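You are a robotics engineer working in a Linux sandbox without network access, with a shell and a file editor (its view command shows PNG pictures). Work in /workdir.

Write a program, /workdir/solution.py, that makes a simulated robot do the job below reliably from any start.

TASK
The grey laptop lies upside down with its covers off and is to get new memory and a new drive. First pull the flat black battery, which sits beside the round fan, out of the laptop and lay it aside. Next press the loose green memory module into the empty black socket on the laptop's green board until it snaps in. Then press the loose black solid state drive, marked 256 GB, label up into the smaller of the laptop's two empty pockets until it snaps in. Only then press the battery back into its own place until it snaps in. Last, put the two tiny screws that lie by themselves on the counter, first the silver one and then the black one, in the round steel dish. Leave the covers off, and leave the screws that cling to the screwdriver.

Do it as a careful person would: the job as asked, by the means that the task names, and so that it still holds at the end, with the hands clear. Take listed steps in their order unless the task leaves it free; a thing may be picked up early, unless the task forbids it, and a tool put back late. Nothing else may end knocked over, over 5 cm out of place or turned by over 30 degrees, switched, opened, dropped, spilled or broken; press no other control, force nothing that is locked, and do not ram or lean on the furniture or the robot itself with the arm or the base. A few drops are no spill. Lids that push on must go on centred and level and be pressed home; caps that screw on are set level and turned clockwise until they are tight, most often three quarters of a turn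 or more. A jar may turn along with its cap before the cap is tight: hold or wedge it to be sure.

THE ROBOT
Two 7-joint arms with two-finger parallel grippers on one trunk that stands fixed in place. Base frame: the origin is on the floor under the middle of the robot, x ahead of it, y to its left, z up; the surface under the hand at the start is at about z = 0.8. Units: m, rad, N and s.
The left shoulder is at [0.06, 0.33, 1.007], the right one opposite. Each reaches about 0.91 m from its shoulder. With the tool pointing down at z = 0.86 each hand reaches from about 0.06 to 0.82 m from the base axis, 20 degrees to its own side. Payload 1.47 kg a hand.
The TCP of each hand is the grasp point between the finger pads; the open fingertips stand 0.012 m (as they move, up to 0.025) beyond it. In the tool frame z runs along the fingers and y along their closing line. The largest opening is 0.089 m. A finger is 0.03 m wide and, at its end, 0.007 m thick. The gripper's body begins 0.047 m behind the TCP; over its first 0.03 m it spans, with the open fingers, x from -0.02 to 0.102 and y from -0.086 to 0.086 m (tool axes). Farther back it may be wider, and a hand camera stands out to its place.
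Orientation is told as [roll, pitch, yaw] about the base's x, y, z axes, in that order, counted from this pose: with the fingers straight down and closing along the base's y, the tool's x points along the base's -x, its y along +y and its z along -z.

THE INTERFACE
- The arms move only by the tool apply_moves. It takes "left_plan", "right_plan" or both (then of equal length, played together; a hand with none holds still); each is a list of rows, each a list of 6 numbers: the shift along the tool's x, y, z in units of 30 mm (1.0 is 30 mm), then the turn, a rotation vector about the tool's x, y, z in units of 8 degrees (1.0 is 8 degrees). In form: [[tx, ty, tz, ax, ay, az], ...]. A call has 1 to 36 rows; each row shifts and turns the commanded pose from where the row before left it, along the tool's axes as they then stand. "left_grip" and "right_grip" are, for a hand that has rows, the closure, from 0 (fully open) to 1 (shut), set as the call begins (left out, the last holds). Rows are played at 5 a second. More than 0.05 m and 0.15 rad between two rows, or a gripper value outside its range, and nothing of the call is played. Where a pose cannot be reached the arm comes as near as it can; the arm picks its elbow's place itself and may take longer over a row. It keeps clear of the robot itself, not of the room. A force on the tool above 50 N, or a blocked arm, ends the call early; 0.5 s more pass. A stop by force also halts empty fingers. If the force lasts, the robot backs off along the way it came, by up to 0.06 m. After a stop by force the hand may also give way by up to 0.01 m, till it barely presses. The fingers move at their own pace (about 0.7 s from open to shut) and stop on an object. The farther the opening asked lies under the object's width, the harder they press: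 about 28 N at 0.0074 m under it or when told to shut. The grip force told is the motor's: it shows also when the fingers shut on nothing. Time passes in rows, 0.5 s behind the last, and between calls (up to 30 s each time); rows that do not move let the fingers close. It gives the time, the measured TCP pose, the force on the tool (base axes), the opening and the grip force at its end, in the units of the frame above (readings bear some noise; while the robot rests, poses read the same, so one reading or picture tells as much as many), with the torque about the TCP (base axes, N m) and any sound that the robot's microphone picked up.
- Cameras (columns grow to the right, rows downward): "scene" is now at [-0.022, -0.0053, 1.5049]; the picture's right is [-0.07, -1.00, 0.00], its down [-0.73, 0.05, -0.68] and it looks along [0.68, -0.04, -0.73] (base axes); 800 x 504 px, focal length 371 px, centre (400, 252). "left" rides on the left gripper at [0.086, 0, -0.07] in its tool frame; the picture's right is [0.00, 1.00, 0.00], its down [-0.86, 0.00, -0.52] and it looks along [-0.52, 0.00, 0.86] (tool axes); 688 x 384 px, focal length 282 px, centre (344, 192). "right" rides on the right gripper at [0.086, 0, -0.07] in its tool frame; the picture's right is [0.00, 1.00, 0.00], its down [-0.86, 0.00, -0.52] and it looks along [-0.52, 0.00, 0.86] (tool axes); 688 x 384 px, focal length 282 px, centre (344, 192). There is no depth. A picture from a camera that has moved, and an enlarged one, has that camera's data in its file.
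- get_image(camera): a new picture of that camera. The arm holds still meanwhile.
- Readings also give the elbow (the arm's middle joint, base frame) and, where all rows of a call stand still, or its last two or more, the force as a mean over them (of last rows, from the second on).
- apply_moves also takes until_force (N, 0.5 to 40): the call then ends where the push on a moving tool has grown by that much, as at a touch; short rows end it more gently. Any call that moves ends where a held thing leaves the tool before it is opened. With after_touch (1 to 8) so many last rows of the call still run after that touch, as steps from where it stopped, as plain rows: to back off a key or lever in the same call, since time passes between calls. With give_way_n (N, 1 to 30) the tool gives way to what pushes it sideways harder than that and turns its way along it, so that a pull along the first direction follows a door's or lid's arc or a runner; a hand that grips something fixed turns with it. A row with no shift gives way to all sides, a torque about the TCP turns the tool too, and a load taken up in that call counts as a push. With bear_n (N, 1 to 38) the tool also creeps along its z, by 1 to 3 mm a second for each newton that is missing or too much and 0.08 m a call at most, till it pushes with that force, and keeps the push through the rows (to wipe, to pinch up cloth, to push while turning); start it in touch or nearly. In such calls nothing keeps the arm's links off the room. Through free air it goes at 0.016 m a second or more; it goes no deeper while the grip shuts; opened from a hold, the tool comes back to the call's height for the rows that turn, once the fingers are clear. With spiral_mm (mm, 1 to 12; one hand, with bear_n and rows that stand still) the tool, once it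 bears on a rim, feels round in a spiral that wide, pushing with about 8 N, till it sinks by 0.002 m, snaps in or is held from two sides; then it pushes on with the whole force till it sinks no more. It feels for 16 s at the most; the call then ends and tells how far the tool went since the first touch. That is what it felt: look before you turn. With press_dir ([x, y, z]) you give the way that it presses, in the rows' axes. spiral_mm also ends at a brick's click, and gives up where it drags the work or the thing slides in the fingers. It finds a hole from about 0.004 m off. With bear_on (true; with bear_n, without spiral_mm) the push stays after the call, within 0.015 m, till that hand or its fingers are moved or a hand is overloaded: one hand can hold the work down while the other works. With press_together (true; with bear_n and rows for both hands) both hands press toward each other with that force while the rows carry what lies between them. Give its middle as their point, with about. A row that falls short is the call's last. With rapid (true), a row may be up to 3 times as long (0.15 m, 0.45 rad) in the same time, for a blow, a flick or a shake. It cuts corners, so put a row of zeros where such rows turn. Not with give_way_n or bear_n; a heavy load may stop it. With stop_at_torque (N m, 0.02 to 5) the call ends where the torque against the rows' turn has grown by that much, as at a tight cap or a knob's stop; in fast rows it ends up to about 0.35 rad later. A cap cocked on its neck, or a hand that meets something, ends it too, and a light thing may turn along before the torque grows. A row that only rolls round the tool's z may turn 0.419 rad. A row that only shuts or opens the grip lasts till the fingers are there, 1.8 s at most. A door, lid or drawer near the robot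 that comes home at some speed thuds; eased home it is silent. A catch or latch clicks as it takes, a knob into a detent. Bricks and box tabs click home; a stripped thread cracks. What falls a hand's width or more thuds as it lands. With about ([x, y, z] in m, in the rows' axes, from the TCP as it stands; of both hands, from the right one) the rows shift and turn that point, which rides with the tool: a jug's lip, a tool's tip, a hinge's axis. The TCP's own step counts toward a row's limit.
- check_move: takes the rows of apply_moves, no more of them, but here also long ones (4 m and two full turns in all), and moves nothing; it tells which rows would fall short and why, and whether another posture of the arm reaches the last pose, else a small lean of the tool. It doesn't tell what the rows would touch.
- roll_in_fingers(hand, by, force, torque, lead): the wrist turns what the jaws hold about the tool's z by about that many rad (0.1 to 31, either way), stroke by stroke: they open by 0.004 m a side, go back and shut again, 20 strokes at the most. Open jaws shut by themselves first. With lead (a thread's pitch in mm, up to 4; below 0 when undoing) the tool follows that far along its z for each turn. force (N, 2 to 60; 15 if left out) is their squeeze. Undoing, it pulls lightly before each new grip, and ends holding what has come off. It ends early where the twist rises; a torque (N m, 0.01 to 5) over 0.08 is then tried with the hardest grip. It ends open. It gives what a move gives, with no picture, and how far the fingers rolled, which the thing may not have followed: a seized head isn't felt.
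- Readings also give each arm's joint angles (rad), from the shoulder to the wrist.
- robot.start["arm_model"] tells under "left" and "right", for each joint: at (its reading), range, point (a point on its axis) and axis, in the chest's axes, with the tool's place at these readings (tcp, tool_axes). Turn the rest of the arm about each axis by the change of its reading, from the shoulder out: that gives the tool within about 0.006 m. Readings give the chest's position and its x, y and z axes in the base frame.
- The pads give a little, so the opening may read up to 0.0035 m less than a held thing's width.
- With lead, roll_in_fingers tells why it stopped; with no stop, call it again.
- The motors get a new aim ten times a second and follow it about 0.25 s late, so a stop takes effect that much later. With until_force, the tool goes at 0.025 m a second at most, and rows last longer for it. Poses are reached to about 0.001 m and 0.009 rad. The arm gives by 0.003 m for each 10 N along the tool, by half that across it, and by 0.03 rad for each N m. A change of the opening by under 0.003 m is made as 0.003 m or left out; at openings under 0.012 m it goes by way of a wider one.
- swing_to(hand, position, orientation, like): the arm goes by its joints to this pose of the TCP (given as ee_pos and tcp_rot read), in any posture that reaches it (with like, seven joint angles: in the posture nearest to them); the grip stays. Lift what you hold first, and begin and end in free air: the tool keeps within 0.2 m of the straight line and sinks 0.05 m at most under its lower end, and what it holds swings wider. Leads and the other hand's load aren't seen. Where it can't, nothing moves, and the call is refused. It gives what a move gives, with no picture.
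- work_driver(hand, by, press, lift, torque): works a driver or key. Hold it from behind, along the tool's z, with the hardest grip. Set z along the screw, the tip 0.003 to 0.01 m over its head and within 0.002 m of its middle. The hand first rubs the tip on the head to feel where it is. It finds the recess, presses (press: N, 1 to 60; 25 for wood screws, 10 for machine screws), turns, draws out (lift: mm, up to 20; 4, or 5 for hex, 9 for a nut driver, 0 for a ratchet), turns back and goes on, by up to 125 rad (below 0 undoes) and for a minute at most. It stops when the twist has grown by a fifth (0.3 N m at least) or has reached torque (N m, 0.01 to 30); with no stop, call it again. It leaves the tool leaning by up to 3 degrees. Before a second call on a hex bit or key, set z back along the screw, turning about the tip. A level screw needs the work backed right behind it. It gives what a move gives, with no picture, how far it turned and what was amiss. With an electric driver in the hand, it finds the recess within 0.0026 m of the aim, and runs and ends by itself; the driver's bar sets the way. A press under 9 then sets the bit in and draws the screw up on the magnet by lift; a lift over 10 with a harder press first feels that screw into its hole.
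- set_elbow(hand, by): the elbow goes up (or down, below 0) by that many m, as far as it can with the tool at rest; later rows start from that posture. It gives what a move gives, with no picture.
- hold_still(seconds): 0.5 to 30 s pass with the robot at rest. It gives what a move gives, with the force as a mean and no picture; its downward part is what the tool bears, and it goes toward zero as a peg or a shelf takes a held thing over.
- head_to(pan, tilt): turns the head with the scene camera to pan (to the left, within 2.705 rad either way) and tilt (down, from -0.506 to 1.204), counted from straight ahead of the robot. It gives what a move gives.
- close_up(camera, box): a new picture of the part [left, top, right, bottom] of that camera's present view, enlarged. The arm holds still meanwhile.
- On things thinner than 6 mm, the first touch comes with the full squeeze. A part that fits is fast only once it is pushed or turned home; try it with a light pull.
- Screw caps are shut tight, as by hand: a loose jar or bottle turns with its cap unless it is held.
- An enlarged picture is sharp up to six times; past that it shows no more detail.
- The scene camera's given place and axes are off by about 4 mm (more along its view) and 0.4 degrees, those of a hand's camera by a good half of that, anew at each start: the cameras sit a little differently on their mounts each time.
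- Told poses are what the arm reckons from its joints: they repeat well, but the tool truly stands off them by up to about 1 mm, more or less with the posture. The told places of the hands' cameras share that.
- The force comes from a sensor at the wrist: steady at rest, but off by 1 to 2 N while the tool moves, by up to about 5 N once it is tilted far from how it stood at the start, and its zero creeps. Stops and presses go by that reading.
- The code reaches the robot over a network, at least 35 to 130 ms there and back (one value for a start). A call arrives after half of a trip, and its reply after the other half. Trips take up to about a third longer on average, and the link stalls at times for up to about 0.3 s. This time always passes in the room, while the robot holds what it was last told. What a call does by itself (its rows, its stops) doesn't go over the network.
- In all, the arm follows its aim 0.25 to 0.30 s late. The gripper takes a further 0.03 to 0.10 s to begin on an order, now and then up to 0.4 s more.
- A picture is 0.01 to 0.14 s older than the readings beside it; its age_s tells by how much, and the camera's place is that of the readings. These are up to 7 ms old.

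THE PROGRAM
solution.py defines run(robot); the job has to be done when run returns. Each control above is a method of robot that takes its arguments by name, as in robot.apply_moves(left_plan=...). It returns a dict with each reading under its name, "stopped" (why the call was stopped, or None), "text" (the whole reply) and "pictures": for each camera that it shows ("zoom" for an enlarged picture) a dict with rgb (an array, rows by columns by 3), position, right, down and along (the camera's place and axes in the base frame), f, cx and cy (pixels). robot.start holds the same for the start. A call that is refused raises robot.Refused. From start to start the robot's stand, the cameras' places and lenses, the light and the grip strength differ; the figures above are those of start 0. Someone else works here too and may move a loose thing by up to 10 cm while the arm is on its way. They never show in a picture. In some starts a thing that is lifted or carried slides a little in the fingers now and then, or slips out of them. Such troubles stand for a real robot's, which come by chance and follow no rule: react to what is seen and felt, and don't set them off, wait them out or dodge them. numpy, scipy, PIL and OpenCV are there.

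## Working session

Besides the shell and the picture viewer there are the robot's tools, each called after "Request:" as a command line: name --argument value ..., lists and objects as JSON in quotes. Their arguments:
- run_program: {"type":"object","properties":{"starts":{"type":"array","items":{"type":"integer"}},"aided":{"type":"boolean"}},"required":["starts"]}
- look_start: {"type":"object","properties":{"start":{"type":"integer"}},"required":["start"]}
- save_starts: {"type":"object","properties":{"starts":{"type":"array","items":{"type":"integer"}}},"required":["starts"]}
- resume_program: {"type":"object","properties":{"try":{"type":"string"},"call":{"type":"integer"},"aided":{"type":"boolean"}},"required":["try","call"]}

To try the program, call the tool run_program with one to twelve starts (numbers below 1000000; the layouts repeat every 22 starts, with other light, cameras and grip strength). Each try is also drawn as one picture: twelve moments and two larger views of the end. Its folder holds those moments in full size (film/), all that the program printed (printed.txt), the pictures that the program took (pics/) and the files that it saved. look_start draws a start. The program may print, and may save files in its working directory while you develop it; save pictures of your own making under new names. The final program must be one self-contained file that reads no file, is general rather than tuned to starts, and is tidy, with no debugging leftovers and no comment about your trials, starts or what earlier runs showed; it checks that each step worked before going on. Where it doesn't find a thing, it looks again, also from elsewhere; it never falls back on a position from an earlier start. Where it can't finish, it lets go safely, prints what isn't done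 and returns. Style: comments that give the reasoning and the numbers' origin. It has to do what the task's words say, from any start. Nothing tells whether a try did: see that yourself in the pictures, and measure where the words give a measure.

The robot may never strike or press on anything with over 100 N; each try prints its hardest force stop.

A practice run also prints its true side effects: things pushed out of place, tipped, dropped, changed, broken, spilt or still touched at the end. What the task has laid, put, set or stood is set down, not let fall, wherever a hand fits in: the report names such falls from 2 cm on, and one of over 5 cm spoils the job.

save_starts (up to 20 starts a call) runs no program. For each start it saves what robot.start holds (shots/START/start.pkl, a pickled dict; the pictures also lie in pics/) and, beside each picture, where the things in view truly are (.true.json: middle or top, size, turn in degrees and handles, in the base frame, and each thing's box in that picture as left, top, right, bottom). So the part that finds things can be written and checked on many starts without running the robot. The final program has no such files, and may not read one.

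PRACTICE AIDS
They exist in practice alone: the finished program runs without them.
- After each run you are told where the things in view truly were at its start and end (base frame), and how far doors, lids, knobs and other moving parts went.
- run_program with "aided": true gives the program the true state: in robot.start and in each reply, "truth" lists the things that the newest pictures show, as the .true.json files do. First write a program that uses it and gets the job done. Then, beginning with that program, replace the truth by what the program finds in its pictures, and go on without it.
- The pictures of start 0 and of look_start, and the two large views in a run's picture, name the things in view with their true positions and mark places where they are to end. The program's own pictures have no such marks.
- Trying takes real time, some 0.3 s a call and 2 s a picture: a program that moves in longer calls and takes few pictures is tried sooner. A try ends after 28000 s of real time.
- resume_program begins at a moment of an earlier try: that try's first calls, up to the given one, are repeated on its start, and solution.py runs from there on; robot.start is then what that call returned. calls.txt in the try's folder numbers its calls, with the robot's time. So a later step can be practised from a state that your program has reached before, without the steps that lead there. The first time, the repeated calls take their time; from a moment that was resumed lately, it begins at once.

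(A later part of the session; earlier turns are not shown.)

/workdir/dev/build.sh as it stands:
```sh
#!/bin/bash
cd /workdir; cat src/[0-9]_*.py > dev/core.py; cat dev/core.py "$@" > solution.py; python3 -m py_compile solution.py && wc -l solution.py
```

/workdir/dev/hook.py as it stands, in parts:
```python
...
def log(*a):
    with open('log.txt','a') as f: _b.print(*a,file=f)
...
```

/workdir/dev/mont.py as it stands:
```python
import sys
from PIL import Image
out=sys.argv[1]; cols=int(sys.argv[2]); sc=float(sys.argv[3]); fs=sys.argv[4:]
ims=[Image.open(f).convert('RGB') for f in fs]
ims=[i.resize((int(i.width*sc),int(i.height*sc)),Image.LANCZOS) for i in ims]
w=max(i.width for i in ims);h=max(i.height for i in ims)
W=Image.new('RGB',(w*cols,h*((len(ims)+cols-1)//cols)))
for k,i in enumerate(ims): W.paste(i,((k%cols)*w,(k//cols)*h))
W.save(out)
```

View /workdir/runs/011_start104/film.png

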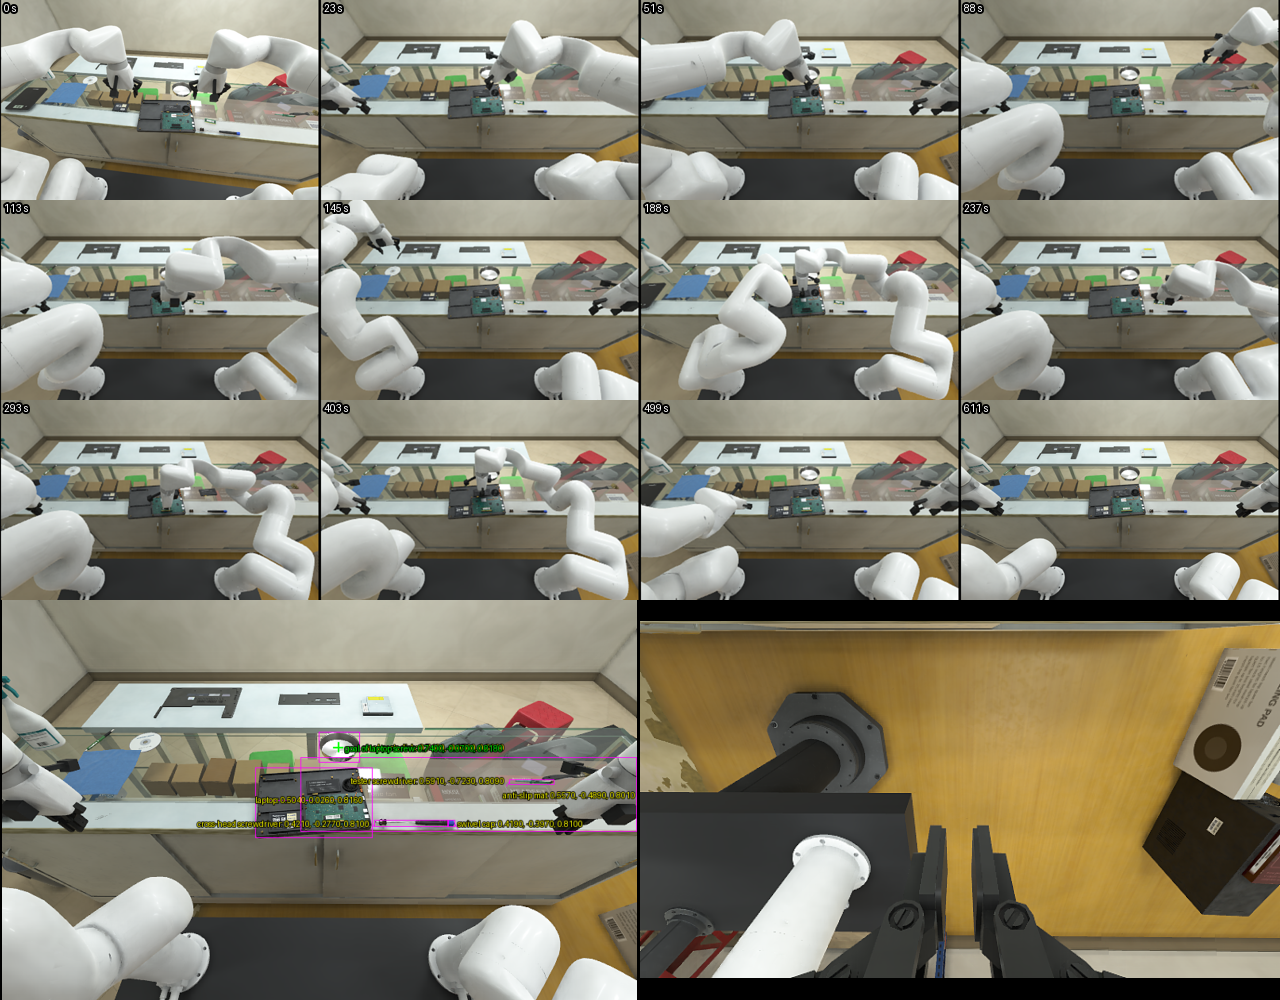

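```bash
cd /workdir
awk '/> steady_laptop/,/> fit_in memory/' runs/011_start104/log.txt | grep -v "close_up\|fit \|glance" | cut -c1-135 | sed 's/  */ /g' | head -42; awk '/> set_down drive/,/> fit_in battery/' runs/011_start104/log.txt | grep -v "close_up\|glance" | cut -c1-135| sed 's/  */ /g' | head -24; grep "^    fit" runs/011_start104/log.txt | awk '{printf "%s:%s ",$2,$NF}'; head -3 runs/011_start104/calls.txt
```

```text
> steady_laptop @131
 #132 r n15 t166.4 [ 302.8 -549.9 999.7] [ 0.2 0.1 -179.8] F [-0.2, 0.3, 0.7] w 88.8 q7 0.398 
 #133 l n14 t169.8 [547. 97.4 888.8] [ -0.1 -17.4 -84.9] F [0.2, -0.3, 0.1] w 88.8 q7 1.286 
 #134 l n1 t170.5 [548.1 99.5 865. ] [ 0. -17.5 -85.1] F [-0.1, 0.1, -0.1] w 88.8 q7 1.251 
 #135 l n3 t172.3 [548.4 100.1 866.2] [ 0.1 -17.1 -85.3] F [0.0, -0.1, -0.1] w 0.0 q7 1.253 
 #136 l n3 t173.4 [548. 98.8 841.2] [ 0. -17.1 -85.2] F [0.1, -0.4, 0.0] w 0.0 q7 1.229 
 #137 l n1 t174.2 [547.3 99. 841.8] [ 0. -17.6 -85.2] F [-0.2, -0.5, -0.2] w 0.0 q7 1.222 
 #138 l n1 t175.0 [548.2 99. 842.1] [ 0. -17.1 -85.2] F [0.0, -0.3, -0.2] w 0.0 q7 1.229 
 #139 l n26 t177.2 [548.2 98.9 839.9] [ 0. -17.1 -85.2] F [-0.2, -0.6, 0.9] w 0.0 q7 1.227 U : the force on the tool changed by as 
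 #140 l n1 t177.9 [548.9 98.9 840.1] [ 0.1 -17.1 -85.3] F [0.0, -1.0, 4.6] w 0.0 q7 1.227 
 #141 l n1 t178.7 [548.8 98.9 840. ] [ 0.2 -17.1 -85.3] F [0.1, -0.7, 5.2] w 0.0 q7 1.225 
 #142 l n1 t179.4 [548.6 98.8 839.8] [ 0.4 -17.1 -85.3] F [0.2, 0.0, 8.1] w 0.0 q7 1.225 
 #143 l n1 t180.2 [548.7 98.9 839.5] [ 0.4 -17.1 -85.3] F [0.2, -1.1, 10.2] w 0.0 q7 1.223 
> take battery @143
 #144 r n16 t184.4 [557.6 -10.9 887.9] [ 0. 0.3 95.3] F [-0.3, 0.2, 0.5] w 64.9 q7 2.609 
 #145 r n1 t186.0 [556.8 -12.8 875.3] [ 0. -0.2 95.3] F [-0.3, 0.2, 0.5] w 64.9 q7 2.625 
 #147 r n4 t187.6 [556.7 -11.9 844.4] [ 0. -0.2 95.2] F [-0.3, 0.4, 0.7] w 64.9 q7 2.641 
 #148 r n11 t190.4 [557. -12.6 838.5] [ 0. -0.1 95.2] F [-0.2, 0.2, 0.7] w 64.9 q7 2.642 U 
 #149 r n1 t191.2 [556.7 -11.6 839.6] [ 0. -0.2 95.2] F [-0.4, 0.1, 0.4] w 64.9 q7 2.642 
 #150 r n1 t191.9 [557.6 -12.7 839.8] [ 0. -0.2 95.2] F [-0.5, 0.1, 0.6] w 64.9 q7 2.641 
 #151 r n1 t192.8 [557.4 -12.1 838.9] [ 0. 0.1 94.8] F [-0.5, -0.2, 0.4] w 64.9 q7 2.648 
 #152 r n1 t193.6 [557.2 -11.9 840.1] [ 0. 0.1 94.9] F [-0.3, -0.1, 0.5] w 64.9 q7 2.648 
 #153 r n3 t195.4 [557.2 -12. 839.7] [ 0. 0.1 95.3] F [0.2, 0.3, 0.5] w 56.1 q7 2.641 
 #154 r n7 t197.4 [556.6 -11.9 859.7] [-0.1 0.1 95.3] F [-0.5, 0.1, -0.6] w 56.1 q7 2.632 U pop
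> carry battery @154
 #155 r n1 t198.6 [556.1 -12.1 856.9] [ 0. 0.2 95.3] F [-0.3, 0.3, -0.8] w 56.1 q7 2.634 
 #156 r n16 t202.3 [ 577.3 -329.4 856.5] [ 0.3 0.1 95.3] F [-0.3, 0.1, -0.7] w 56.1 q7 2.168 
> set_down battery @157
 #158 r n3 t203.9 [ 578.8 -328.8 832.2] [ 0.3 0.1 95.3] F [-0.3, 0.3, -0.7] w 56.1 q7 2.185 
 #159 r n1 t204.7 [ 577.5 -329.3 833. ] [ 0.3 0.1 95.8] F [0.0, 0.4, -0.4] w 56.1 q7 2.176 
 #160 r n1 t205.5 [ 578.4 -329.5 832.7] [ 0.3 0.1 95.3] F [-0.4, 0.3, -0.7] w 56.1 q7 2.183 
 #161 r n1 t206.2 [ 578.1 -328.3 832.2] [ 0.3 0.1 95.8] F [-0.4, 0.1, -0.7] w 56.1 q7 2.178 
 #162 r n25 t208.9 [ 578.4 -328.2 828.7] [ 0.3 0. 95.8] F [-0.8, -0.2, 0.9] w 56.1 q7 2.178 U d): the force on the tool changed by 
 #163 r n3 t210.3 [ 578.3 -329.2 828.8] [ 0.3 0. 95.8] F [-0.3, 0.2, 0.6] w 64.5 q7 2.176 
 #164 r n4 t211.6 [ 577.7 -328.7 858.6] [ 0.3 0. 95.8] F [-0.3, 0.3, 0.7] w 64.5 q7 2.157 
> fit_in memory module @165
> set_down drive @264
 #265 l n1 t344.4 [417.8 105.4 847.3] [-0.4 0.4 95.1] F [0.3, -0.1, 0.2] w 69.9 q7 -0.778 
 #266 l n1 t345.2 [417.5 105.4 846.1] [-0.4 0.4 95. ] F [0.2, -0.4, -0.1] w 69.9 q7 -0.773 
 #267 l n35 t348.6 [417.8 105.1 841.6] [-0.5 0.3 95. ] F [-0.5, 0.0, 1.5] w 69.9 q7 -0.742 U ): the force on the tool changed by as m
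 #268 l n3 t349.9 [417.9 105.9 841. ] [-0.3 0.2 95. ] F [0.1, -0.3, 0.0] w 77.9 q7 -0.74 
 #269 l n4 t351.3 [417.1 105.2 871.4] [-0.4 0.3 95. ] F [0.3, -0.4, 0.2] w 77.9 q7 -0.745 
 fit 65 [418. 104.9 818.8] [0. 0.1 5.2] 0.96
> lies_on_seat drive @270
< lies_on_seat drive True snapped=False [-0.1 -0.1 0.1] [0. 0. 0.1]
> press_home left drive @270
 #271 l n3 t353.3 [417.2 105.5 871.3] [-0.3 0.2 95. ] F [0.3, 0.2, 0.2] w 0.0 q7 -0.747 
 #272 l n3 t354.5 [426.5 105.7 846.5] [ 0. 0.1 94.9] F [0.2, -0.3, 0.2] w 0.0 q7 -0.733 
 #273 l n1 t355.2 [425.4 105.7 846.1] [ 0. 0.1 94.9] F [0.3, -0.1, 0.2] w 0.0 q7 -0.737 
 #274 l n1 t356.0 [426.2 106. 846. ] [ 0. 0.1 94.9] F [0.2, -0.3, 0.3] w 0.0 q7 -0.733 
 #275 l n1 t356.8 [426.3 105.2 847. ] [-0.1 -0.4 94.9] F [0.3, -0.2, 0.1] w 0.0 q7 -0.723 
 #276 l n19 t359.2 [426.5 104.6 844.5] [-0.1 -0.4 94.9] F [0.4, -0.4, 1.8] w 0.0 q7 -0.71 U : the force on the tool changed by as much
 #277 l n1 t360.0 [427.3 104.5 844.3] [-0.2 -0.3 94.8] F [-0.4, 0.8, 5.8] w 0.0 q7 -0.709 snap
 #278 l n1 t360.7 [426.3 105.2 844.6] [-0.1 -0.4 94.9] F [0.4, -0.5, 1.9] w 0.0 q7 -0.716 
 #279 l n2 t361.7 [426.5 105.4 868.6] [-0.1 -0.4 95.4] F [0.2, 0.0, 0.3] w 0.0 q7 -0.834 
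 #280 l n3 t363.5 [426.4 104.9 868.8] [-0.1 -0.5 95.4] F [0.3, -0.1, 0.3] w 80.0 q7 -0.834 
 fit 65 [418.7 103.5 819.2] [-0. 0. 5.3] 0.95
 fit 130 [466.3 -46.5 814. ] [0. 0. 5.2] 0.88
> lies_on_seat drive @282
< lies_on_seat drive True snapped=True [ 0.4 -1. 0.2] [0. 0. 0.1]
130:0.53 130:0.35 130:0.35 130:0.98 130:0.95 130:0.84 130:0.81 130:0.81 130:0.87 130:0.77 130:0.97 130:0.95 130:0.76 130:0.78 130:0.87 130:0.82 130:0.73 130:0.98 52:0.79 52:0.95 52:0.94 52:0.95 130:0.97 30:0.95 30:0.93 30:0.93 30:0.95 130:0.97 30:0.99 30:0.99 30:0.94 30:0.93 130:0.46 30:0.95 30:0.94 130:0.61 130:0.86 65:0.93 65:0.77 65:0.77 65:0.96 65:0.95 130:0.86 65:0.96 65:0.95 130:0.88 130:0.86 52:0.96 52:0.95 52:0.93 130:0.44 52:0.95 52:0.95 130:0.49 1 5.9 s apply_moves
2 11.4 s apply_moves
3 12.6 s head_to
```

```bash
cd /workdir && python3 dev/mont.py /tmp/a.png 2 1 $(ls runs/011_start104/pics/*zoom.png | tail -6)
```

```text
(no output)
```

View /tmp/a.png

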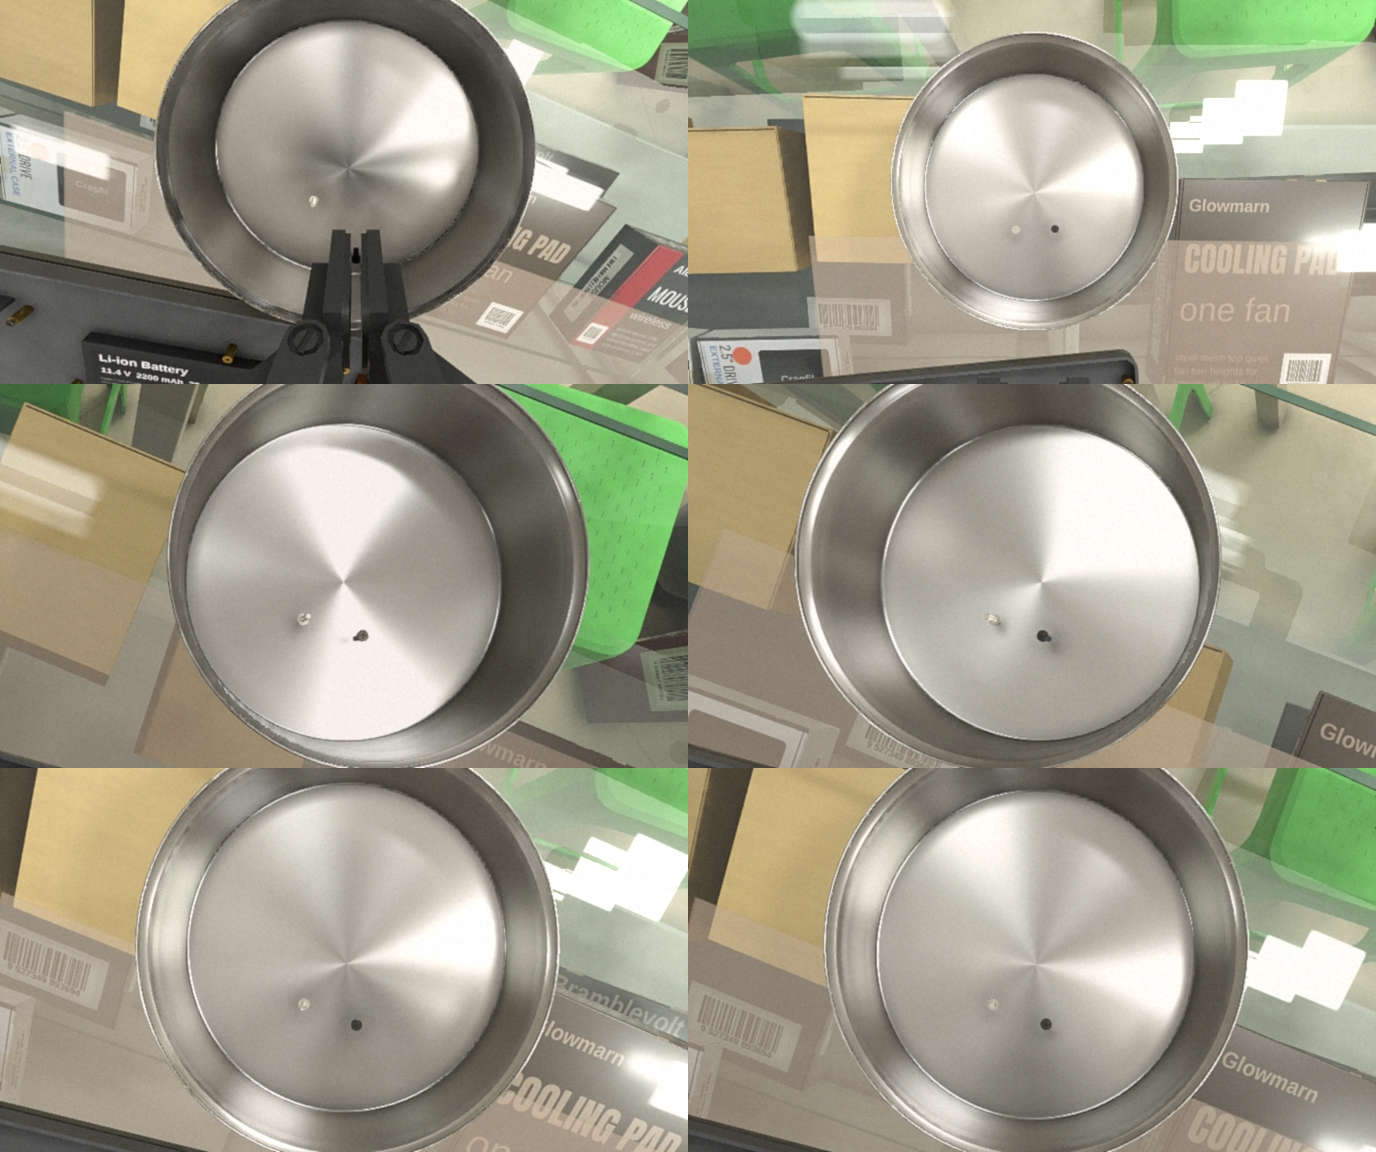

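```bash
cd /workdir && ls && wc -l src/*.py dev/hook.py && git log --oneline | head
```

```text
__pycache__
dev
pics
runs
shots
solution.py
src
start0
   83 src/1_geometry.py
  221 src/2_pictures.py
  100 src/3_things.py
  166 src/4_robot.py
  232 src/5_bench.py
  418 src/6_job.py
   48 dev/hook.py
 1268 totalbash: git: command not found
```

```bash
cd /workdir && cat src/1_geometry.py src/2_pictures.py
```

```text
"""Fits new memory and a new drive into an opened laptop and clears two screws away."""
import cv2
import numpy as np
from numpy.linalg import inv, norm
from scipy.optimize import least_squares
from scipy.spatial.transform import Rotation

MM = 0.001
UP = np.array([0.0, 0.0, 1.0])


class Trouble(Exception):
    """A step did not work; the text says what was seen or felt."""


# ------------------------------------------------------------------ geometry

def pose(position=(0, 0, 0), angles=(0, 0, 0)):
    """The 4 x 4 transform of a position and of roll, pitch and yaw."""
    transform = np.eye(4)
    transform[:3, :3] = Rotation.from_euler("xyz", angles).as_matrix()
    transform[:3, 3] = position
    return transform


def position_of(transform):
    return transform[:3, 3].copy()


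def angles_of(transform):
    return Rotation.from_matrix(transform[:3, :3]).as_euler("xyz")


def yaw_of(transform):
    return angles_of(transform)[2]


def tilt_of(transform):
    return np.arccos(np.clip(transform[2, 2], -1, 1))


def turned(yaw):
    return pose(angles=(0, 0, yaw))


def raised(transform, height):
    return pose(height * UP) @ transform


def levelled(transform):
    return pose(position_of(transform), (0, 0, yaw_of(transform)))


def apply(transform, points):
    return np.asarray(points, float) @ transform[:3, :3].T + transform[:3, 3]


def wrapped(angle):
    return (angle + np.pi) % (2 * np.pi) - np.pi


def apart(one, other):
    """The distance of two points as seen from above."""
    return norm((np.asarray(one) - other)[..., :2], axis=-1)


class Grid:
    """Square cells around the origin of a plane; rows run along its x, columns along its y."""

    def __init__(self, plane, size, step):
        self.plane, self.step = plane, step
        self.shape = tuple(2 * int(side / step / 2) + 1 for side in np.broadcast_to(size, 2))
        self.corner = -step * (np.array(self.shape) // 2)

    def offsets(self):
        return self.corner[:, None, None] + self.step * np.indices(self.shape)

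    def points(self):
        return apply(self.plane, np.dstack([*self.offsets(), np.zeros(self.shape)]))

    def point(self, cell):
        return apply(self.plane, [*(self.corner + self.step * np.array(cell)), 0])


# ------------------------------------------------------------------ pictures

def blur(image, sigma):
    return cv2.GaussianBlur(image, (0, 0), sigma)


def peak(image):
    return np.unravel_index(np.argmax(image), image.shape)


def ring(inner, outer, step):
    """A mask of the cells between two radii."""
    return np.uint8(abs(norm(Grid(pose(), 2 * outer, step).offsets(), axis=0) * 2 - outer - inner)
                    <= outer - inner)


def tones(colours):
    """Brightness and hue; hue counts double, as the board is hardly brighter than its case."""
    return cv2.cvtColor(colours, cv2.COLOR_RGB2YCrCb) * np.float32([1, 2, 2])


def edges(colours, sharpness, spread):
    """The structure tensor: the strength of edges, and cosine and sine of twice their direction."""
    along_x, along_y = np.gradient(blur(tones(colours), sharpness), axis=(0, 1))
    xx, xy, yy = (blur(np.einsum("ijk,ijk->ij", one, other), spread) for one, other in
                  [(along_x, along_x), (along_x, along_y), (along_y, along_y)])
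    return np.array([xx + yy, xx - yy, 2 * xy])


class View:
    """A picture with the pose of its camera; mount corrects the pose that is told."""

    def __init__(self, picture, mount=np.eye(4), hidden_below=np.inf):
        axes = np.column_stack([picture["right"], picture["down"], picture["along"]])
        self.told = pose(picture["position"])
        self.told[:3, :3] = Rotation.from_matrix(axes).as_matrix()
        self.camera = self.told @ mount
        self.focal = picture["f"]
        # The told centre counts from the picture's edge, OpenCV from the middle of a pixel.
        self.lens = np.array([[self.focal, 0, picture["cx"] - 0.5],
                              [0, self.focal, picture["cy"] - 0.5], [0, 0, 1]])
        rows = min(len(picture["rgb"]), picture["cy"] + self.focal * hidden_below)
        self.rgb = np.ascontiguousarray(picture["rgb"][:max(int(rows), 2)], np.uint8)

    def flatten(self, grid):
        """The colour of each cell of the grid, and whether the cell is in the picture."""
        cells = np.array([[0, grid.step, grid.corner[0]], [grid.step, 0, grid.corner[1]],
                          [0, 0, 0], [0, 0, 1]])
        to_camera = inv(self.camera) @ grid.plane
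        to_pixels = self.lens @ (to_camera @ cells)[:3]

        def warp(image):
            return cv2.warpPerspective(image, to_pixels, grid.shape[::-1],
                                       flags=cv2.INTER_LINEAR | cv2.WARP_INVERSE_MAP)

        # Cells wider than a pixel would alias, so the picture is smoothed to their size first.
        pixels_per_cell = grid.step * self.focal / max(inv(to_camera)[2, 3], 0.1)
        colours = blur(np.float32(self.rgb), 0.4 * pixels_per_cell)
        return warp(colours), warp(np.ones(colours.shape[:2], np.float32)) > 0.999


def relief(colours, seen):
    """Edges and spots, with the contrast evened out.

    Light, shadows, glare and colour cast vary slowly across a picture and drop out.
    Contrast under about 4 grey levels is grain and stays weak.
    """
    seen = np.float32(seen)

    def smooth(image, sigma):
        weight = blur(seen, sigma)[..., None] + 1e-6
        return blur(image * seen[..., None], sigma).reshape(image.shape) / weight

    detail = smooth(tones(colours), 0.8) - smooth(tones(colours), 3.5)
    contrast = smooth((detail ** 2).sum(2, keepdims=True), 5)
    return seen[..., None] * detail / np.sqrt(contrast + 4 ** 2)


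class Face:
    """The flat top of a thing: at first a sketch of it, later its own photograph."""

    CELL = 0.2 * MM

    def __init__(self, size, ground, patches, coarse, flat=None):
        """All in mm: patches are (x from, x to, y from, y to, colour) on the ground colour;
        coarse is the cell in which they still show; flat is the part in one plane."""
        self.size, self.coarse = np.array(size) * MM, coarse * MM
        self.flat = np.array(flat or size) * MM
        x, y = Grid(pose(), self.size, self.CELL).offsets() / MM
        self.colours = np.full((*x.shape, 3), ground, np.float32)
        for x0, x1, y0, y1, colour in patches:
            self.colours[(x0 <= x) & (x <= x1) & (y0 <= y) & (y <= y1)] = colour
        self.photographed, self.smoothed = False, {}

    def learn(self, view, place):
        if not self.photographed:
            colours, seen = view.flatten(Grid(place, self.size, self.CELL))
            self.colours[seen], self.photographed, self.smoothed = colours[seen], True, {}

    def pattern(self, grid):
        """The relief that a grid shows whose plane is given in the face's own frame."""
        if grid.step not in self.smoothed:
            self.smoothed = {grid.step: blur(self.colours, 0.4 * grid.step / self.CELL)}
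        points = grid.points()[..., :2]
        cells = np.float32(points / self.CELL + np.array(self.colours.shape[:2]) // 2)
        colours = cv2.remap(self.smoothed[grid.step], cells[..., 1], cells[..., 0],
                            cv2.INTER_LINEAR, borderMode=cv2.BORDER_REPLICATE)
        return relief(colours, (abs(points) <= self.size / 2).all(2))

    def search(self, view, plane, size, turn=np.pi):
        """The likeliest pose within an area of that size on a plane, turned by that much at most."""
        span = norm(self.size)
        area = Grid(plane, size + span, self.coarse)
        scene = relief(*view.flatten(area))
        finds = []
        # Steps of 0.13 rad leave the corners two or three cells off, which fit() pulls in.
        for yaw in 0.13 * np.arange(-round(turn / 0.13), round(turn / 0.13) + 1):
            pattern = self.pattern(Grid(turned(-yaw), span, self.coarse))
            scores = cv2.matchTemplate(scene, pattern, cv2.TM_CCORR) / (pattern ** 2).sum()
            place = plane @ turned(yaw)
            place[:3, 3] = area.point(np.add(peak(scores), len(pattern) // 2))
            finds.append((scores.max(), place))
        return max(finds, key=lambda find: find[0])[1]

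    def fit(self, view, place, may_tilt=True, least_seen=0.6):
        """Refines a pose by Gauss-Newton steps on ever finer cells; gives it with its correlation."""
        free = [0, 1, 2, 3, 4, 5] if may_tilt and self.photographed else [0, 1, 2, 5]
        pixel = norm(position_of(view.camera) - position_of(place)) / view.focal
        finest = max(1.2 * pixel, (0.3 if self.photographed else 0.5) * MM)
        for step in np.geomspace(self.coarse, min(finest, self.coarse), 4):
            x, y = Grid(pose(), self.flat, step).offsets()[..., None]
            pattern = self.pattern(Grid(pose(), self.flat, step))
            along_x, along_y = np.gradient(pattern, step, axis=(0, 1))
            # Seen from the eye, a point that rises moves away from the eye's foot.
            eye = position_of(inv(place) @ view.camera)
            rise = (along_x * (x - eye[0]) + along_y * (y - eye[1])) / eye[2]
            slopes = np.stack([along_x, along_y, rise, rise * y, -rise * x,
                               along_y * x - along_x * y], -1)[..., free]
            for _ in range(20):
                colours, seen = view.flatten(Grid(place, self.flat, step))
                if seen.mean() < least_seen:
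                    return place, 0.0
                shown, wanted = relief(colours, seen)[seen].ravel(), pattern[seen].ravel()
                score = shown @ wanted / (norm(shown) * norm(wanted) + 1e-6)
                rows = slopes[seen].reshape(-1, len(free))
                change = np.zeros(6)
                change[free] = np.linalg.pinv(rows.T @ rows) @ (rows.T @ (score * wanted - shown))
                # What the pattern does not explain weakens the pull, hence the gain.
                change /= max(score, 0.5)
                place = place @ pose(change[:3], np.clip(change[3:], -0.1, 0.1))
                if norm(change[:3]) + norm(change[3:]) * norm(self.flat) / 2 < 0.1 * step:
                    break
        return place, score


class Rim:
    """The circle that a shiny dish keeps whatever it mirrors; it is sought like a Face."""

    def __init__(self, radius):
        self.radius = radius

    def learn(self, view, place):
        """Reflections change with the view, so there is nothing to keep."""

    def best_circle(self, view, grid):
        """The centre around which edges run most truly, and the share of the circle that they cover."""
        colours, seen = view.flatten(grid)
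        strength, cosine, sine = edges(colours, 0.8, 0.8)
        weight = cv2.erode(np.uint8(seen), np.ones((7, 7))) / (strength + 3 ** 2)
        x, y = Grid(pose(), 2.2 * self.radius, grid.step).offsets()
        band, angle = np.exp(-0.5 * ((np.hypot(x, y) - self.radius) / grid.step) ** 2), np.arctan2(y, x)
        scores = sum(cv2.filter2D(part * weight, -1, band * wave(2 * angle) / band.sum(),
                                  borderType=cv2.BORDER_CONSTANT)
                     for part, wave in [(cosine, np.cos), (sine, np.sin)])
        return pose(grid.point(peak(scores))), scores.max()

    def search(self, view, plane, size, turn=None):
        return self.best_circle(view, Grid(plane, size + 2 * self.radius, 2 * MM))[0]

    def fit(self, view, place, may_tilt=None, least_seen=None):
        return self.best_circle(view, Grid(place, 2.4 * self.radius, MM))


def corner_map(views, grid):
    """How strongly each cell shows a corner or spot in all its views (NaN with under three).

    The counter is glass. What lies under it shifts from view to view, so only what lies on the
    grid's plane is left in the minimum; straight edges such as the frame's drop out too.
    """
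    least, count = np.full(grid.shape, np.inf, np.float32), np.zeros(grid.shape, int)
    for view in views:
        colours, seen = view.flatten(grid)
        seen = cv2.erode(np.uint8(seen), ring(0, 5 * MM, grid.step)) > 0
        strength, cosine, sine = edges(colours, 0.5 * MM / grid.step, 2 * MM / grid.step)
        corners = np.sqrt(np.maximum(strength - np.hypot(cosine, sine), 0)) * MM / grid.step
        least[seen] = np.minimum(least, corners)[seen]
        count += seen
    return np.where(count >= 3, least, np.nan)


def lone_speck(views, point):
    """Position and brightness of a screw-sized thing by itself near the point, or None."""
    step = 0.4 * MM
    grid = Grid(pose(point), 44 * MM, step)
    radius = norm(grid.offsets(), axis=0)
    # With the rows laid along any straight edges behind it, the rows' medians take those out.
    _, cosine, sine = sum(edges(view.flatten(grid)[0], 1, 1)[:, radius > 7 * MM].mean(1) for view in views)
    grid.plane = pose(point, (0, 0, np.arctan2(sine, cosine) / 2))
    patches = [blur(tones(view.flatten(grid)[0]), 1) for view in views]
    slopes = [np.gradient(patch - np.median(patch, 1, keepdims=True), axis=(0, 1)) for patch in patches]
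    detail = np.min([np.sqrt(blur(np.square(slope).sum((0, 3)), 3)) for slope in slopes], 0)
    middle = grid.point(peak(blur(detail, 3) * (radius < 6 * MM)))
    radius = apart(grid.points(), middle)
    # A screw is 7 mm long. Detail beyond it means a corner of something larger, or a cluster
    # like the one on the screwdriver; under 2.5 grey levels a cell it is grain.
    core, around = radius < 2 * MM, (8 * MM < radius) & (radius < 15 * MM)
    if detail[core].mean() < max(2.5, 1.8 * detail[around].max()):
        return None
    return middle, np.median([patch[core, 0].mean() for patch in patches])
```

```bash
cd /workdir && cat src/3_things.py src/4_robot.py
```

```text
# ------------------------------------------------------------------ the things
# Sizes and markings are measured on the things, with x across and y along each of them.
# The laptop's frame is the middle of its board, x from the socket toward the battery.
# A part's frame is the middle of its top, turned the way it sits in the laptop.

BLACK, GREY, PRINT, WHITE = (50, 50, 50), (85, 85, 88), (160, 160, 160), (230, 230, 230)
TEAL, GREEN, GOLD, CREAM = (55, 125, 110), (55, 120, 80), (170, 155, 65), (200, 198, 155)

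# Heights over the counter.
BOARD_LEVEL, CASE_TOP, DISH_FLOOR, DISH_TOP, SCREW_MIDDLE = np.array([15, 23, 15.5, 43, 3.5]) * MM
CASE_MIDDLE, CASE_SIZE = np.array([44.3, 69.2]) * MM, np.array([246, 344]) * MM
# Bare floor of the larger pocket, as near to the battery as a second hand finds room.
STEADYING_SPOT = np.array([94, 129, -2]) * MM
DISH_RADIUS, DISH_FLOOR_RADIUS = 73 * MM, 55 * MM


class Thing:
    """What a thing looks like and where it was last seen."""

    def __init__(self, name, face, level, span, enough):
        """level: of its face over the counter; span: what a close look has to take in;
        enough: the least score of its face that counts, midway from chance to a true match."""
        self.name, self.face, self.level, self.span, self.enough = name, face, level, span, enough
        self.place = None


class Part(Thing):
    """A thing that snaps into the laptop; all in mm."""

    def __init__(self, name, face, size, seat, bite, axis=0, grip_x=0, press_x=0):
        """bite: how far the fingertips reach under its top; axis: the side that they close on
        to seat it; grip_x and press_x: how far off its middle they hold it and press it."""
        # It is sought 8 mm up, midway between lying on the counter and lying in the laptop.
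        super().__init__(name, face, (size[2] + 8) * MM, (size[0] + 45) * MM, enough=0.6)
        self.size, self.seat, self.bite = np.array(size) * MM, pose(np.array(seat) * MM), bite * MM
        self.axis, self.grip_x, self.press_x = axis, grip_x * MM, press_x * MM
        self.misses = 0

    def grips(self):
        """The widths and hand poses by which it can be held, the best first."""
        sides = [(0, (0, share * self.size[1])) for share in (0, 0.22, -0.22)]
        ends = [(1, (self.grip_x, 0))] if self.axis == 1 else []
        return [(self.size[axis], pose((*offset, finger_reach(self.size[axis]) - self.bite),
                                       (0, 0, (1 - axis) * np.pi / 2)))
                for axis, offset in ends + sides]


class Screw:
    def __init__(self, point, brightness):
        self.point, self.brightness = point, brightness
        self.misses, self.lifted, self.released = 0, False, False


def the_laptop():
    # The sketch leaves out the board's many specks and tracks, so it scores low.
    face = Face((130, 190), GREY, [
        (-60.3, 60.3, -90.3, 90.3, TEAL),
        (-43.8, -25.7, -17, 35.3, BLACK), (-55.5, -49.5, -26.5, 45, BLACK),     # socket
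        (-15.5, 4.5, -71.8, -59.3, BLACK), (-3.6, 12.5, -28.6, -12.5, BLACK),   # chips
        (-10.8, -0.8, 49.2, 59.4, BLACK), (25, 39, 57.2, 71.3, BLACK),
        (23.4, 49.6, 3.2, 35.4, PRINT)], coarse=4)                              # heat spreader
    return Thing("laptop", face, BOARD_LEVEL, span=0.15, enough=0.24)


def the_battery():
    small_print = [(x, x + 1.7, y, 45.9, PRINT) for x, y in
                   [(-19.3, -44.8), (-15.7, -45.5), (-12.1, -39.2), (-8.4, -40.8), (-4.7, -40.4)]]
    ratings = [(2.4, 6.9, y0, y1, PRINT) for y0, y1 in [(-28.2, -10), (-6, 23.3), (26.8, 44.8)]]
    title = [(13.3, 18.3, -9, 19.7, PRINT), (13.3, 18.3, 22.8, 45, PRINT)]
    face = Face((52, 107), BLACK, small_print + ratings + title, coarse=1.6)
    return Part("battery", face, size=(56, 110, 8.5), seat=(92.9, 25.6, 6.7), bite=5)


def the_module():
    # The label and the chips stand 1.4 mm over the green card, so only they are fitted.
    face = Face((30, 67), GREEN, [
        (-15, -12, -32, 32, GOLD), (-6, 8, -29.5, 29.5, BLACK), (-5.5, 7.5, -22, 22, WHITE),
        (1, 6.4, -19.9, -2.4, PRINT), (-3.7, -0.9, -19, -2.2, PRINT),
        (3, 5.6, 1, 20, PRINT), (-3.2, -0.7, 3, 20, PRINT)], coarse=1.3, flat=(19, 64))
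    # It is held by its ends, away from the contacts and from the socket's bar.
    return Part("memory module", face, size=(30, 67.6, 4), seat=(-33.6, 9.1, 6.3), bite=3.4,
                axis=1, grip_x=3)


def the_drive():
    small_print = [(x, x + 1.7, y, 39.2, PRINT) for x, y in
                   [(-24.7, 4.1), (-20.9, 11.4), (-16.9, 5.3), (-13, 3.5)]]
    face = Face((65, 95), BLACK, small_print + [
        (-26.3, -10.3, -32.9, -4.5, WHITE), (-22.1, -12.6, -28.8, -7.9, PRINT),     # bar code
        (-0.3, 26.2, -34.7, -5.4, CREAM),                                           # sticker
        (0.5, 13.6, 16, 37.5, PRINT), (0.5, 13.6, -1.7, 12, PRINT),                 # 256 GB
        (-6.6, -3.1, -10.6, 38.2, PRINT), (18.4, 22.4, 1, 38.5, PRINT)], coarse=2.2)
    # Its pocket is at the laptop's very edge; a push farther in cannot tip the laptop.
    return Part("drive", face, size=(70, 100, 7), seat=(-34.2, 154.7, 5), bite=4.5, press_x=8)


def the_dish():
    return Thing("dish", Rim(DISH_RADIUS), DISH_TOP, span=0.2, enough=0.45)


# ------------------------------------------------------------------ the robot

FULLY_OPEN = 88.7 * MM


def finger_reach(opening):
    """How far the fingertips stand beyond the TCP; they swing on an arc (measured, in mm)."""
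    return MM * np.interp(opening / MM, [0, 13, 27, 40, 53, 62, 71, 80, 88.7],
                          [24.6, 25.4, 25.3, 24.3, 22.6, 20.8, 18.4, 15.9, 12.1])


class Link:
    """The robot's controls, its latest readings and all that it has heard."""

    def __init__(self, robot):
        self.robot, self.readings, self.heard = robot, dict(robot.start), ""

    def call(self, control, **arguments):
        try:
            reply = getattr(self.robot, control)(**arguments)
        except self.robot.Refused as refusal:
            raise Trouble(f"{control} was refused: {refusal}") from refusal
        self.readings.update(reply)
        self.heard += str(reply.get("heard") or "")
        return reply


class Arm:
    """One arm with its gripper and camera.

    A hand pose is the TCP's position with the told roll, pitch and yaw, so its z points up
    the fingers, its y along their closing line, and the camera sits on its -x side.
    """

    TO_TOOL = np.array([-1, 1, -1])
    # The fingers fill the picture from 0.125 rad under its axis on. The middle of the free
    # part above them looks 0.28 rad ahead of the fingers' direction.
    FINGER_LINE, GAZE = 0.125, 0.28

    def __init__(self, link, name, side):
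        self.link, self.name, self.side = link, name, side
        self.shoulder = np.array([0.06, 0.33 * side, 1.007])
        self.lens = link.robot.start["pictures"][name]
        self.camera = inv(self.pose) @ View(self.lens).told
        self.mount = np.eye(4)

    def reading(self, name):
        return np.array(self.link.readings[f"{self.name}_{name}"], float)

    @property
    def pose(self):
        return pose(self.reading("ee_pos"), self.reading("tcp_rot"))

    @property
    def opening(self):
        return float(self.reading("grip_width"))

    @property
    def force(self):
        return self.reading("wrist_force")

    @property
    def tips(self):
        return apply(self.pose, -finger_reach(self.opening) * UP)

    def bearing(self, point):
        return np.arctan2(point[1] - self.shoulder[1], point[0] - self.shoulder[0])

    def twist(self, hand):
        """The last joint's angle: it is mid-range with the camera 3 rad round from the shoulder."""
        return wrapped(yaw_of(hand) - self.bearing(position_of(hand)) - 3.0 * self.side)

    def stretch(self, hand):
        """How much of its 0.635 m the arm needs to the wrist, 0.247 m up and 0.076 m in from the TCP."""
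        wrist = apply(hand, 0.247 * UP) - self.shoulder
        outward = wrist - hand[:3, 2] * (wrist @ hand[:3, 2])
        return norm(wrist - 0.076 * outward / norm(outward)) / 0.635

    def reaches(self, hand):
        return self.stretch(hand) < 0.985 and abs(self.twist(hand)) < 2.8

    def strain(self, hand):
        return self.stretch(hand) + 0.05 * abs(self.twist(hand))

    def leaning_to(self, tips):
        """The most upright hand pose that brings the fingertips to a point, or None."""
        hands = (pose(tips, (0, lean, self.bearing(tips) + np.pi)) @ pose(finger_reach(0) * UP)
                 for lean in np.arange(0, 0.75, 0.05))
        return next((hand for hand in hands if self.reaches(raised(hand, 0.04))), None)

    def play(self, poses, opening=None, touch=None):
        """Plays the steps between the poses; tells whether a touch of that many N ended them."""
        steps = [inv(before) @ after for before, after in zip(poses, poses[1:])]
        rows = [np.r_[position_of(step) * self.TO_TOOL / 0.03,
                      Rotation.from_matrix(step[:3, :3]).as_rotvec(degrees=True) * self.TO_TOOL / 8
                      ].tolist() for step in steps]
        options = {} if touch is None else {"until_force": touch}
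        if opening is not None:
            options[f"{self.name}_grip"] = float(np.clip(1 - opening / FULLY_OPEN, 0, 1))
        for first in range(0, len(rows), 36):
            options[f"{self.name}_plan"] = rows[first:first + 36]
            stop = self.link.call("apply_moves", **options)["stopped"]
            if stop and "as much as was asked" in stop:
                return True
            if stop:
                raise Trouble(stop)
        return False

    def glide(self, target, pace=0.04, opening=None, touch=None):
        """Goes straight to a pose, so many m a row, turning the way that the wrist can."""
        start, end = position_of(self.pose), position_of(target)
        angles = angles_of(self.pose)
        joint = self.side * self.reading("joint angles")[6]
        turn = angles_of(target) - angles
        if abs(wrapped(turn[2])) < 0.3 and norm(end - start) < 0.1:
            turn[2] = wrapped(turn[2])
        else:
            turn[2] = (self.twist(target) - joint - wrapped(self.twist(self.pose) - joint)
                       + self.bearing(end) - self.bearing(start))
        # A row may turn by 0.15 rad at most.
        rows = int(max(norm(end - start) / pace, norm(turn) / 0.13)) + 1
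        return self.play([pose(start + share * (end - start), angles + share * turn)
                          for share in np.linspace(0, 1, rows + 1)], opening, touch)

    def move(self, target, pace=0.04, opening=None, within=4 * MM):
        """Glides until the hand is there; the joints stick by about 1 mm, which repeats make up."""
        for _ in range(4):
            self.glide(target, pace, opening)
            if norm(position_of(self.pose) - position_of(target)) < within:
                break

    def shift(self, by, pace=0.02, opening=None, touch=None):
        """Shifts the commanded pose, which under load is not the measured one."""
        return self.glide(pose(by) @ self.pose, pace, opening, touch)

    def grip(self, opening):
        self.play([self.pose] * 4, opening)
        return self.opening

    def travel(self, target, height, pace=0.04, opening=None):
        """Goes up, across with the TCP no lower than that height, and down."""
        if self.pose[2, 3] < height - 3 * MM:
            self.shift((height - self.pose[2, 3]) * UP, pace)
        self.move(raised(target, max(height - target[2, 3], 0)), pace, opening)
        if target[2, 3] < height:
            self.move(target, pace)

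    def viewpoint(self, point, distance, yaw, lean=0.0):
        """The hand pose from which the camera gazes down at a point, leaning by that angle."""
        hand = pose(angles=(0, self.GAZE + lean, yaw))
        gaze = np.array([np.sin(self.GAZE), 0, -np.cos(self.GAZE)])
        hand[:3, 3] = point - apply(hand, position_of(self.camera) + distance * gaze)
        return hand

    def picture(self, point, span, with_fingers=False):
        """A view so enlarged that this span around the point fills its height."""
        full = np.array(self.lens["rgb"].shape[1::-1])
        seen = apply(inv(self.pose @ self.camera @ self.mount), point)
        half = full / 2 * np.clip(span * self.lens["f"] / seen[2] / full[1], 1 / 6, 0.9)
        middle = [self.lens["cx"], self.lens["cy"]] + self.lens["f"] * seen[:2] / seen[2]
        middle = np.clip(middle, half, full - half)
        box = [int(edge) for edge in (*(middle - half), *(middle + half))]
        reply = self.link.call("close_up", camera=self.name, box=box)
        return View(reply["pictures"]["zoom"], self.mount, np.inf if with_fingers else self.FINGER_LINE)
```

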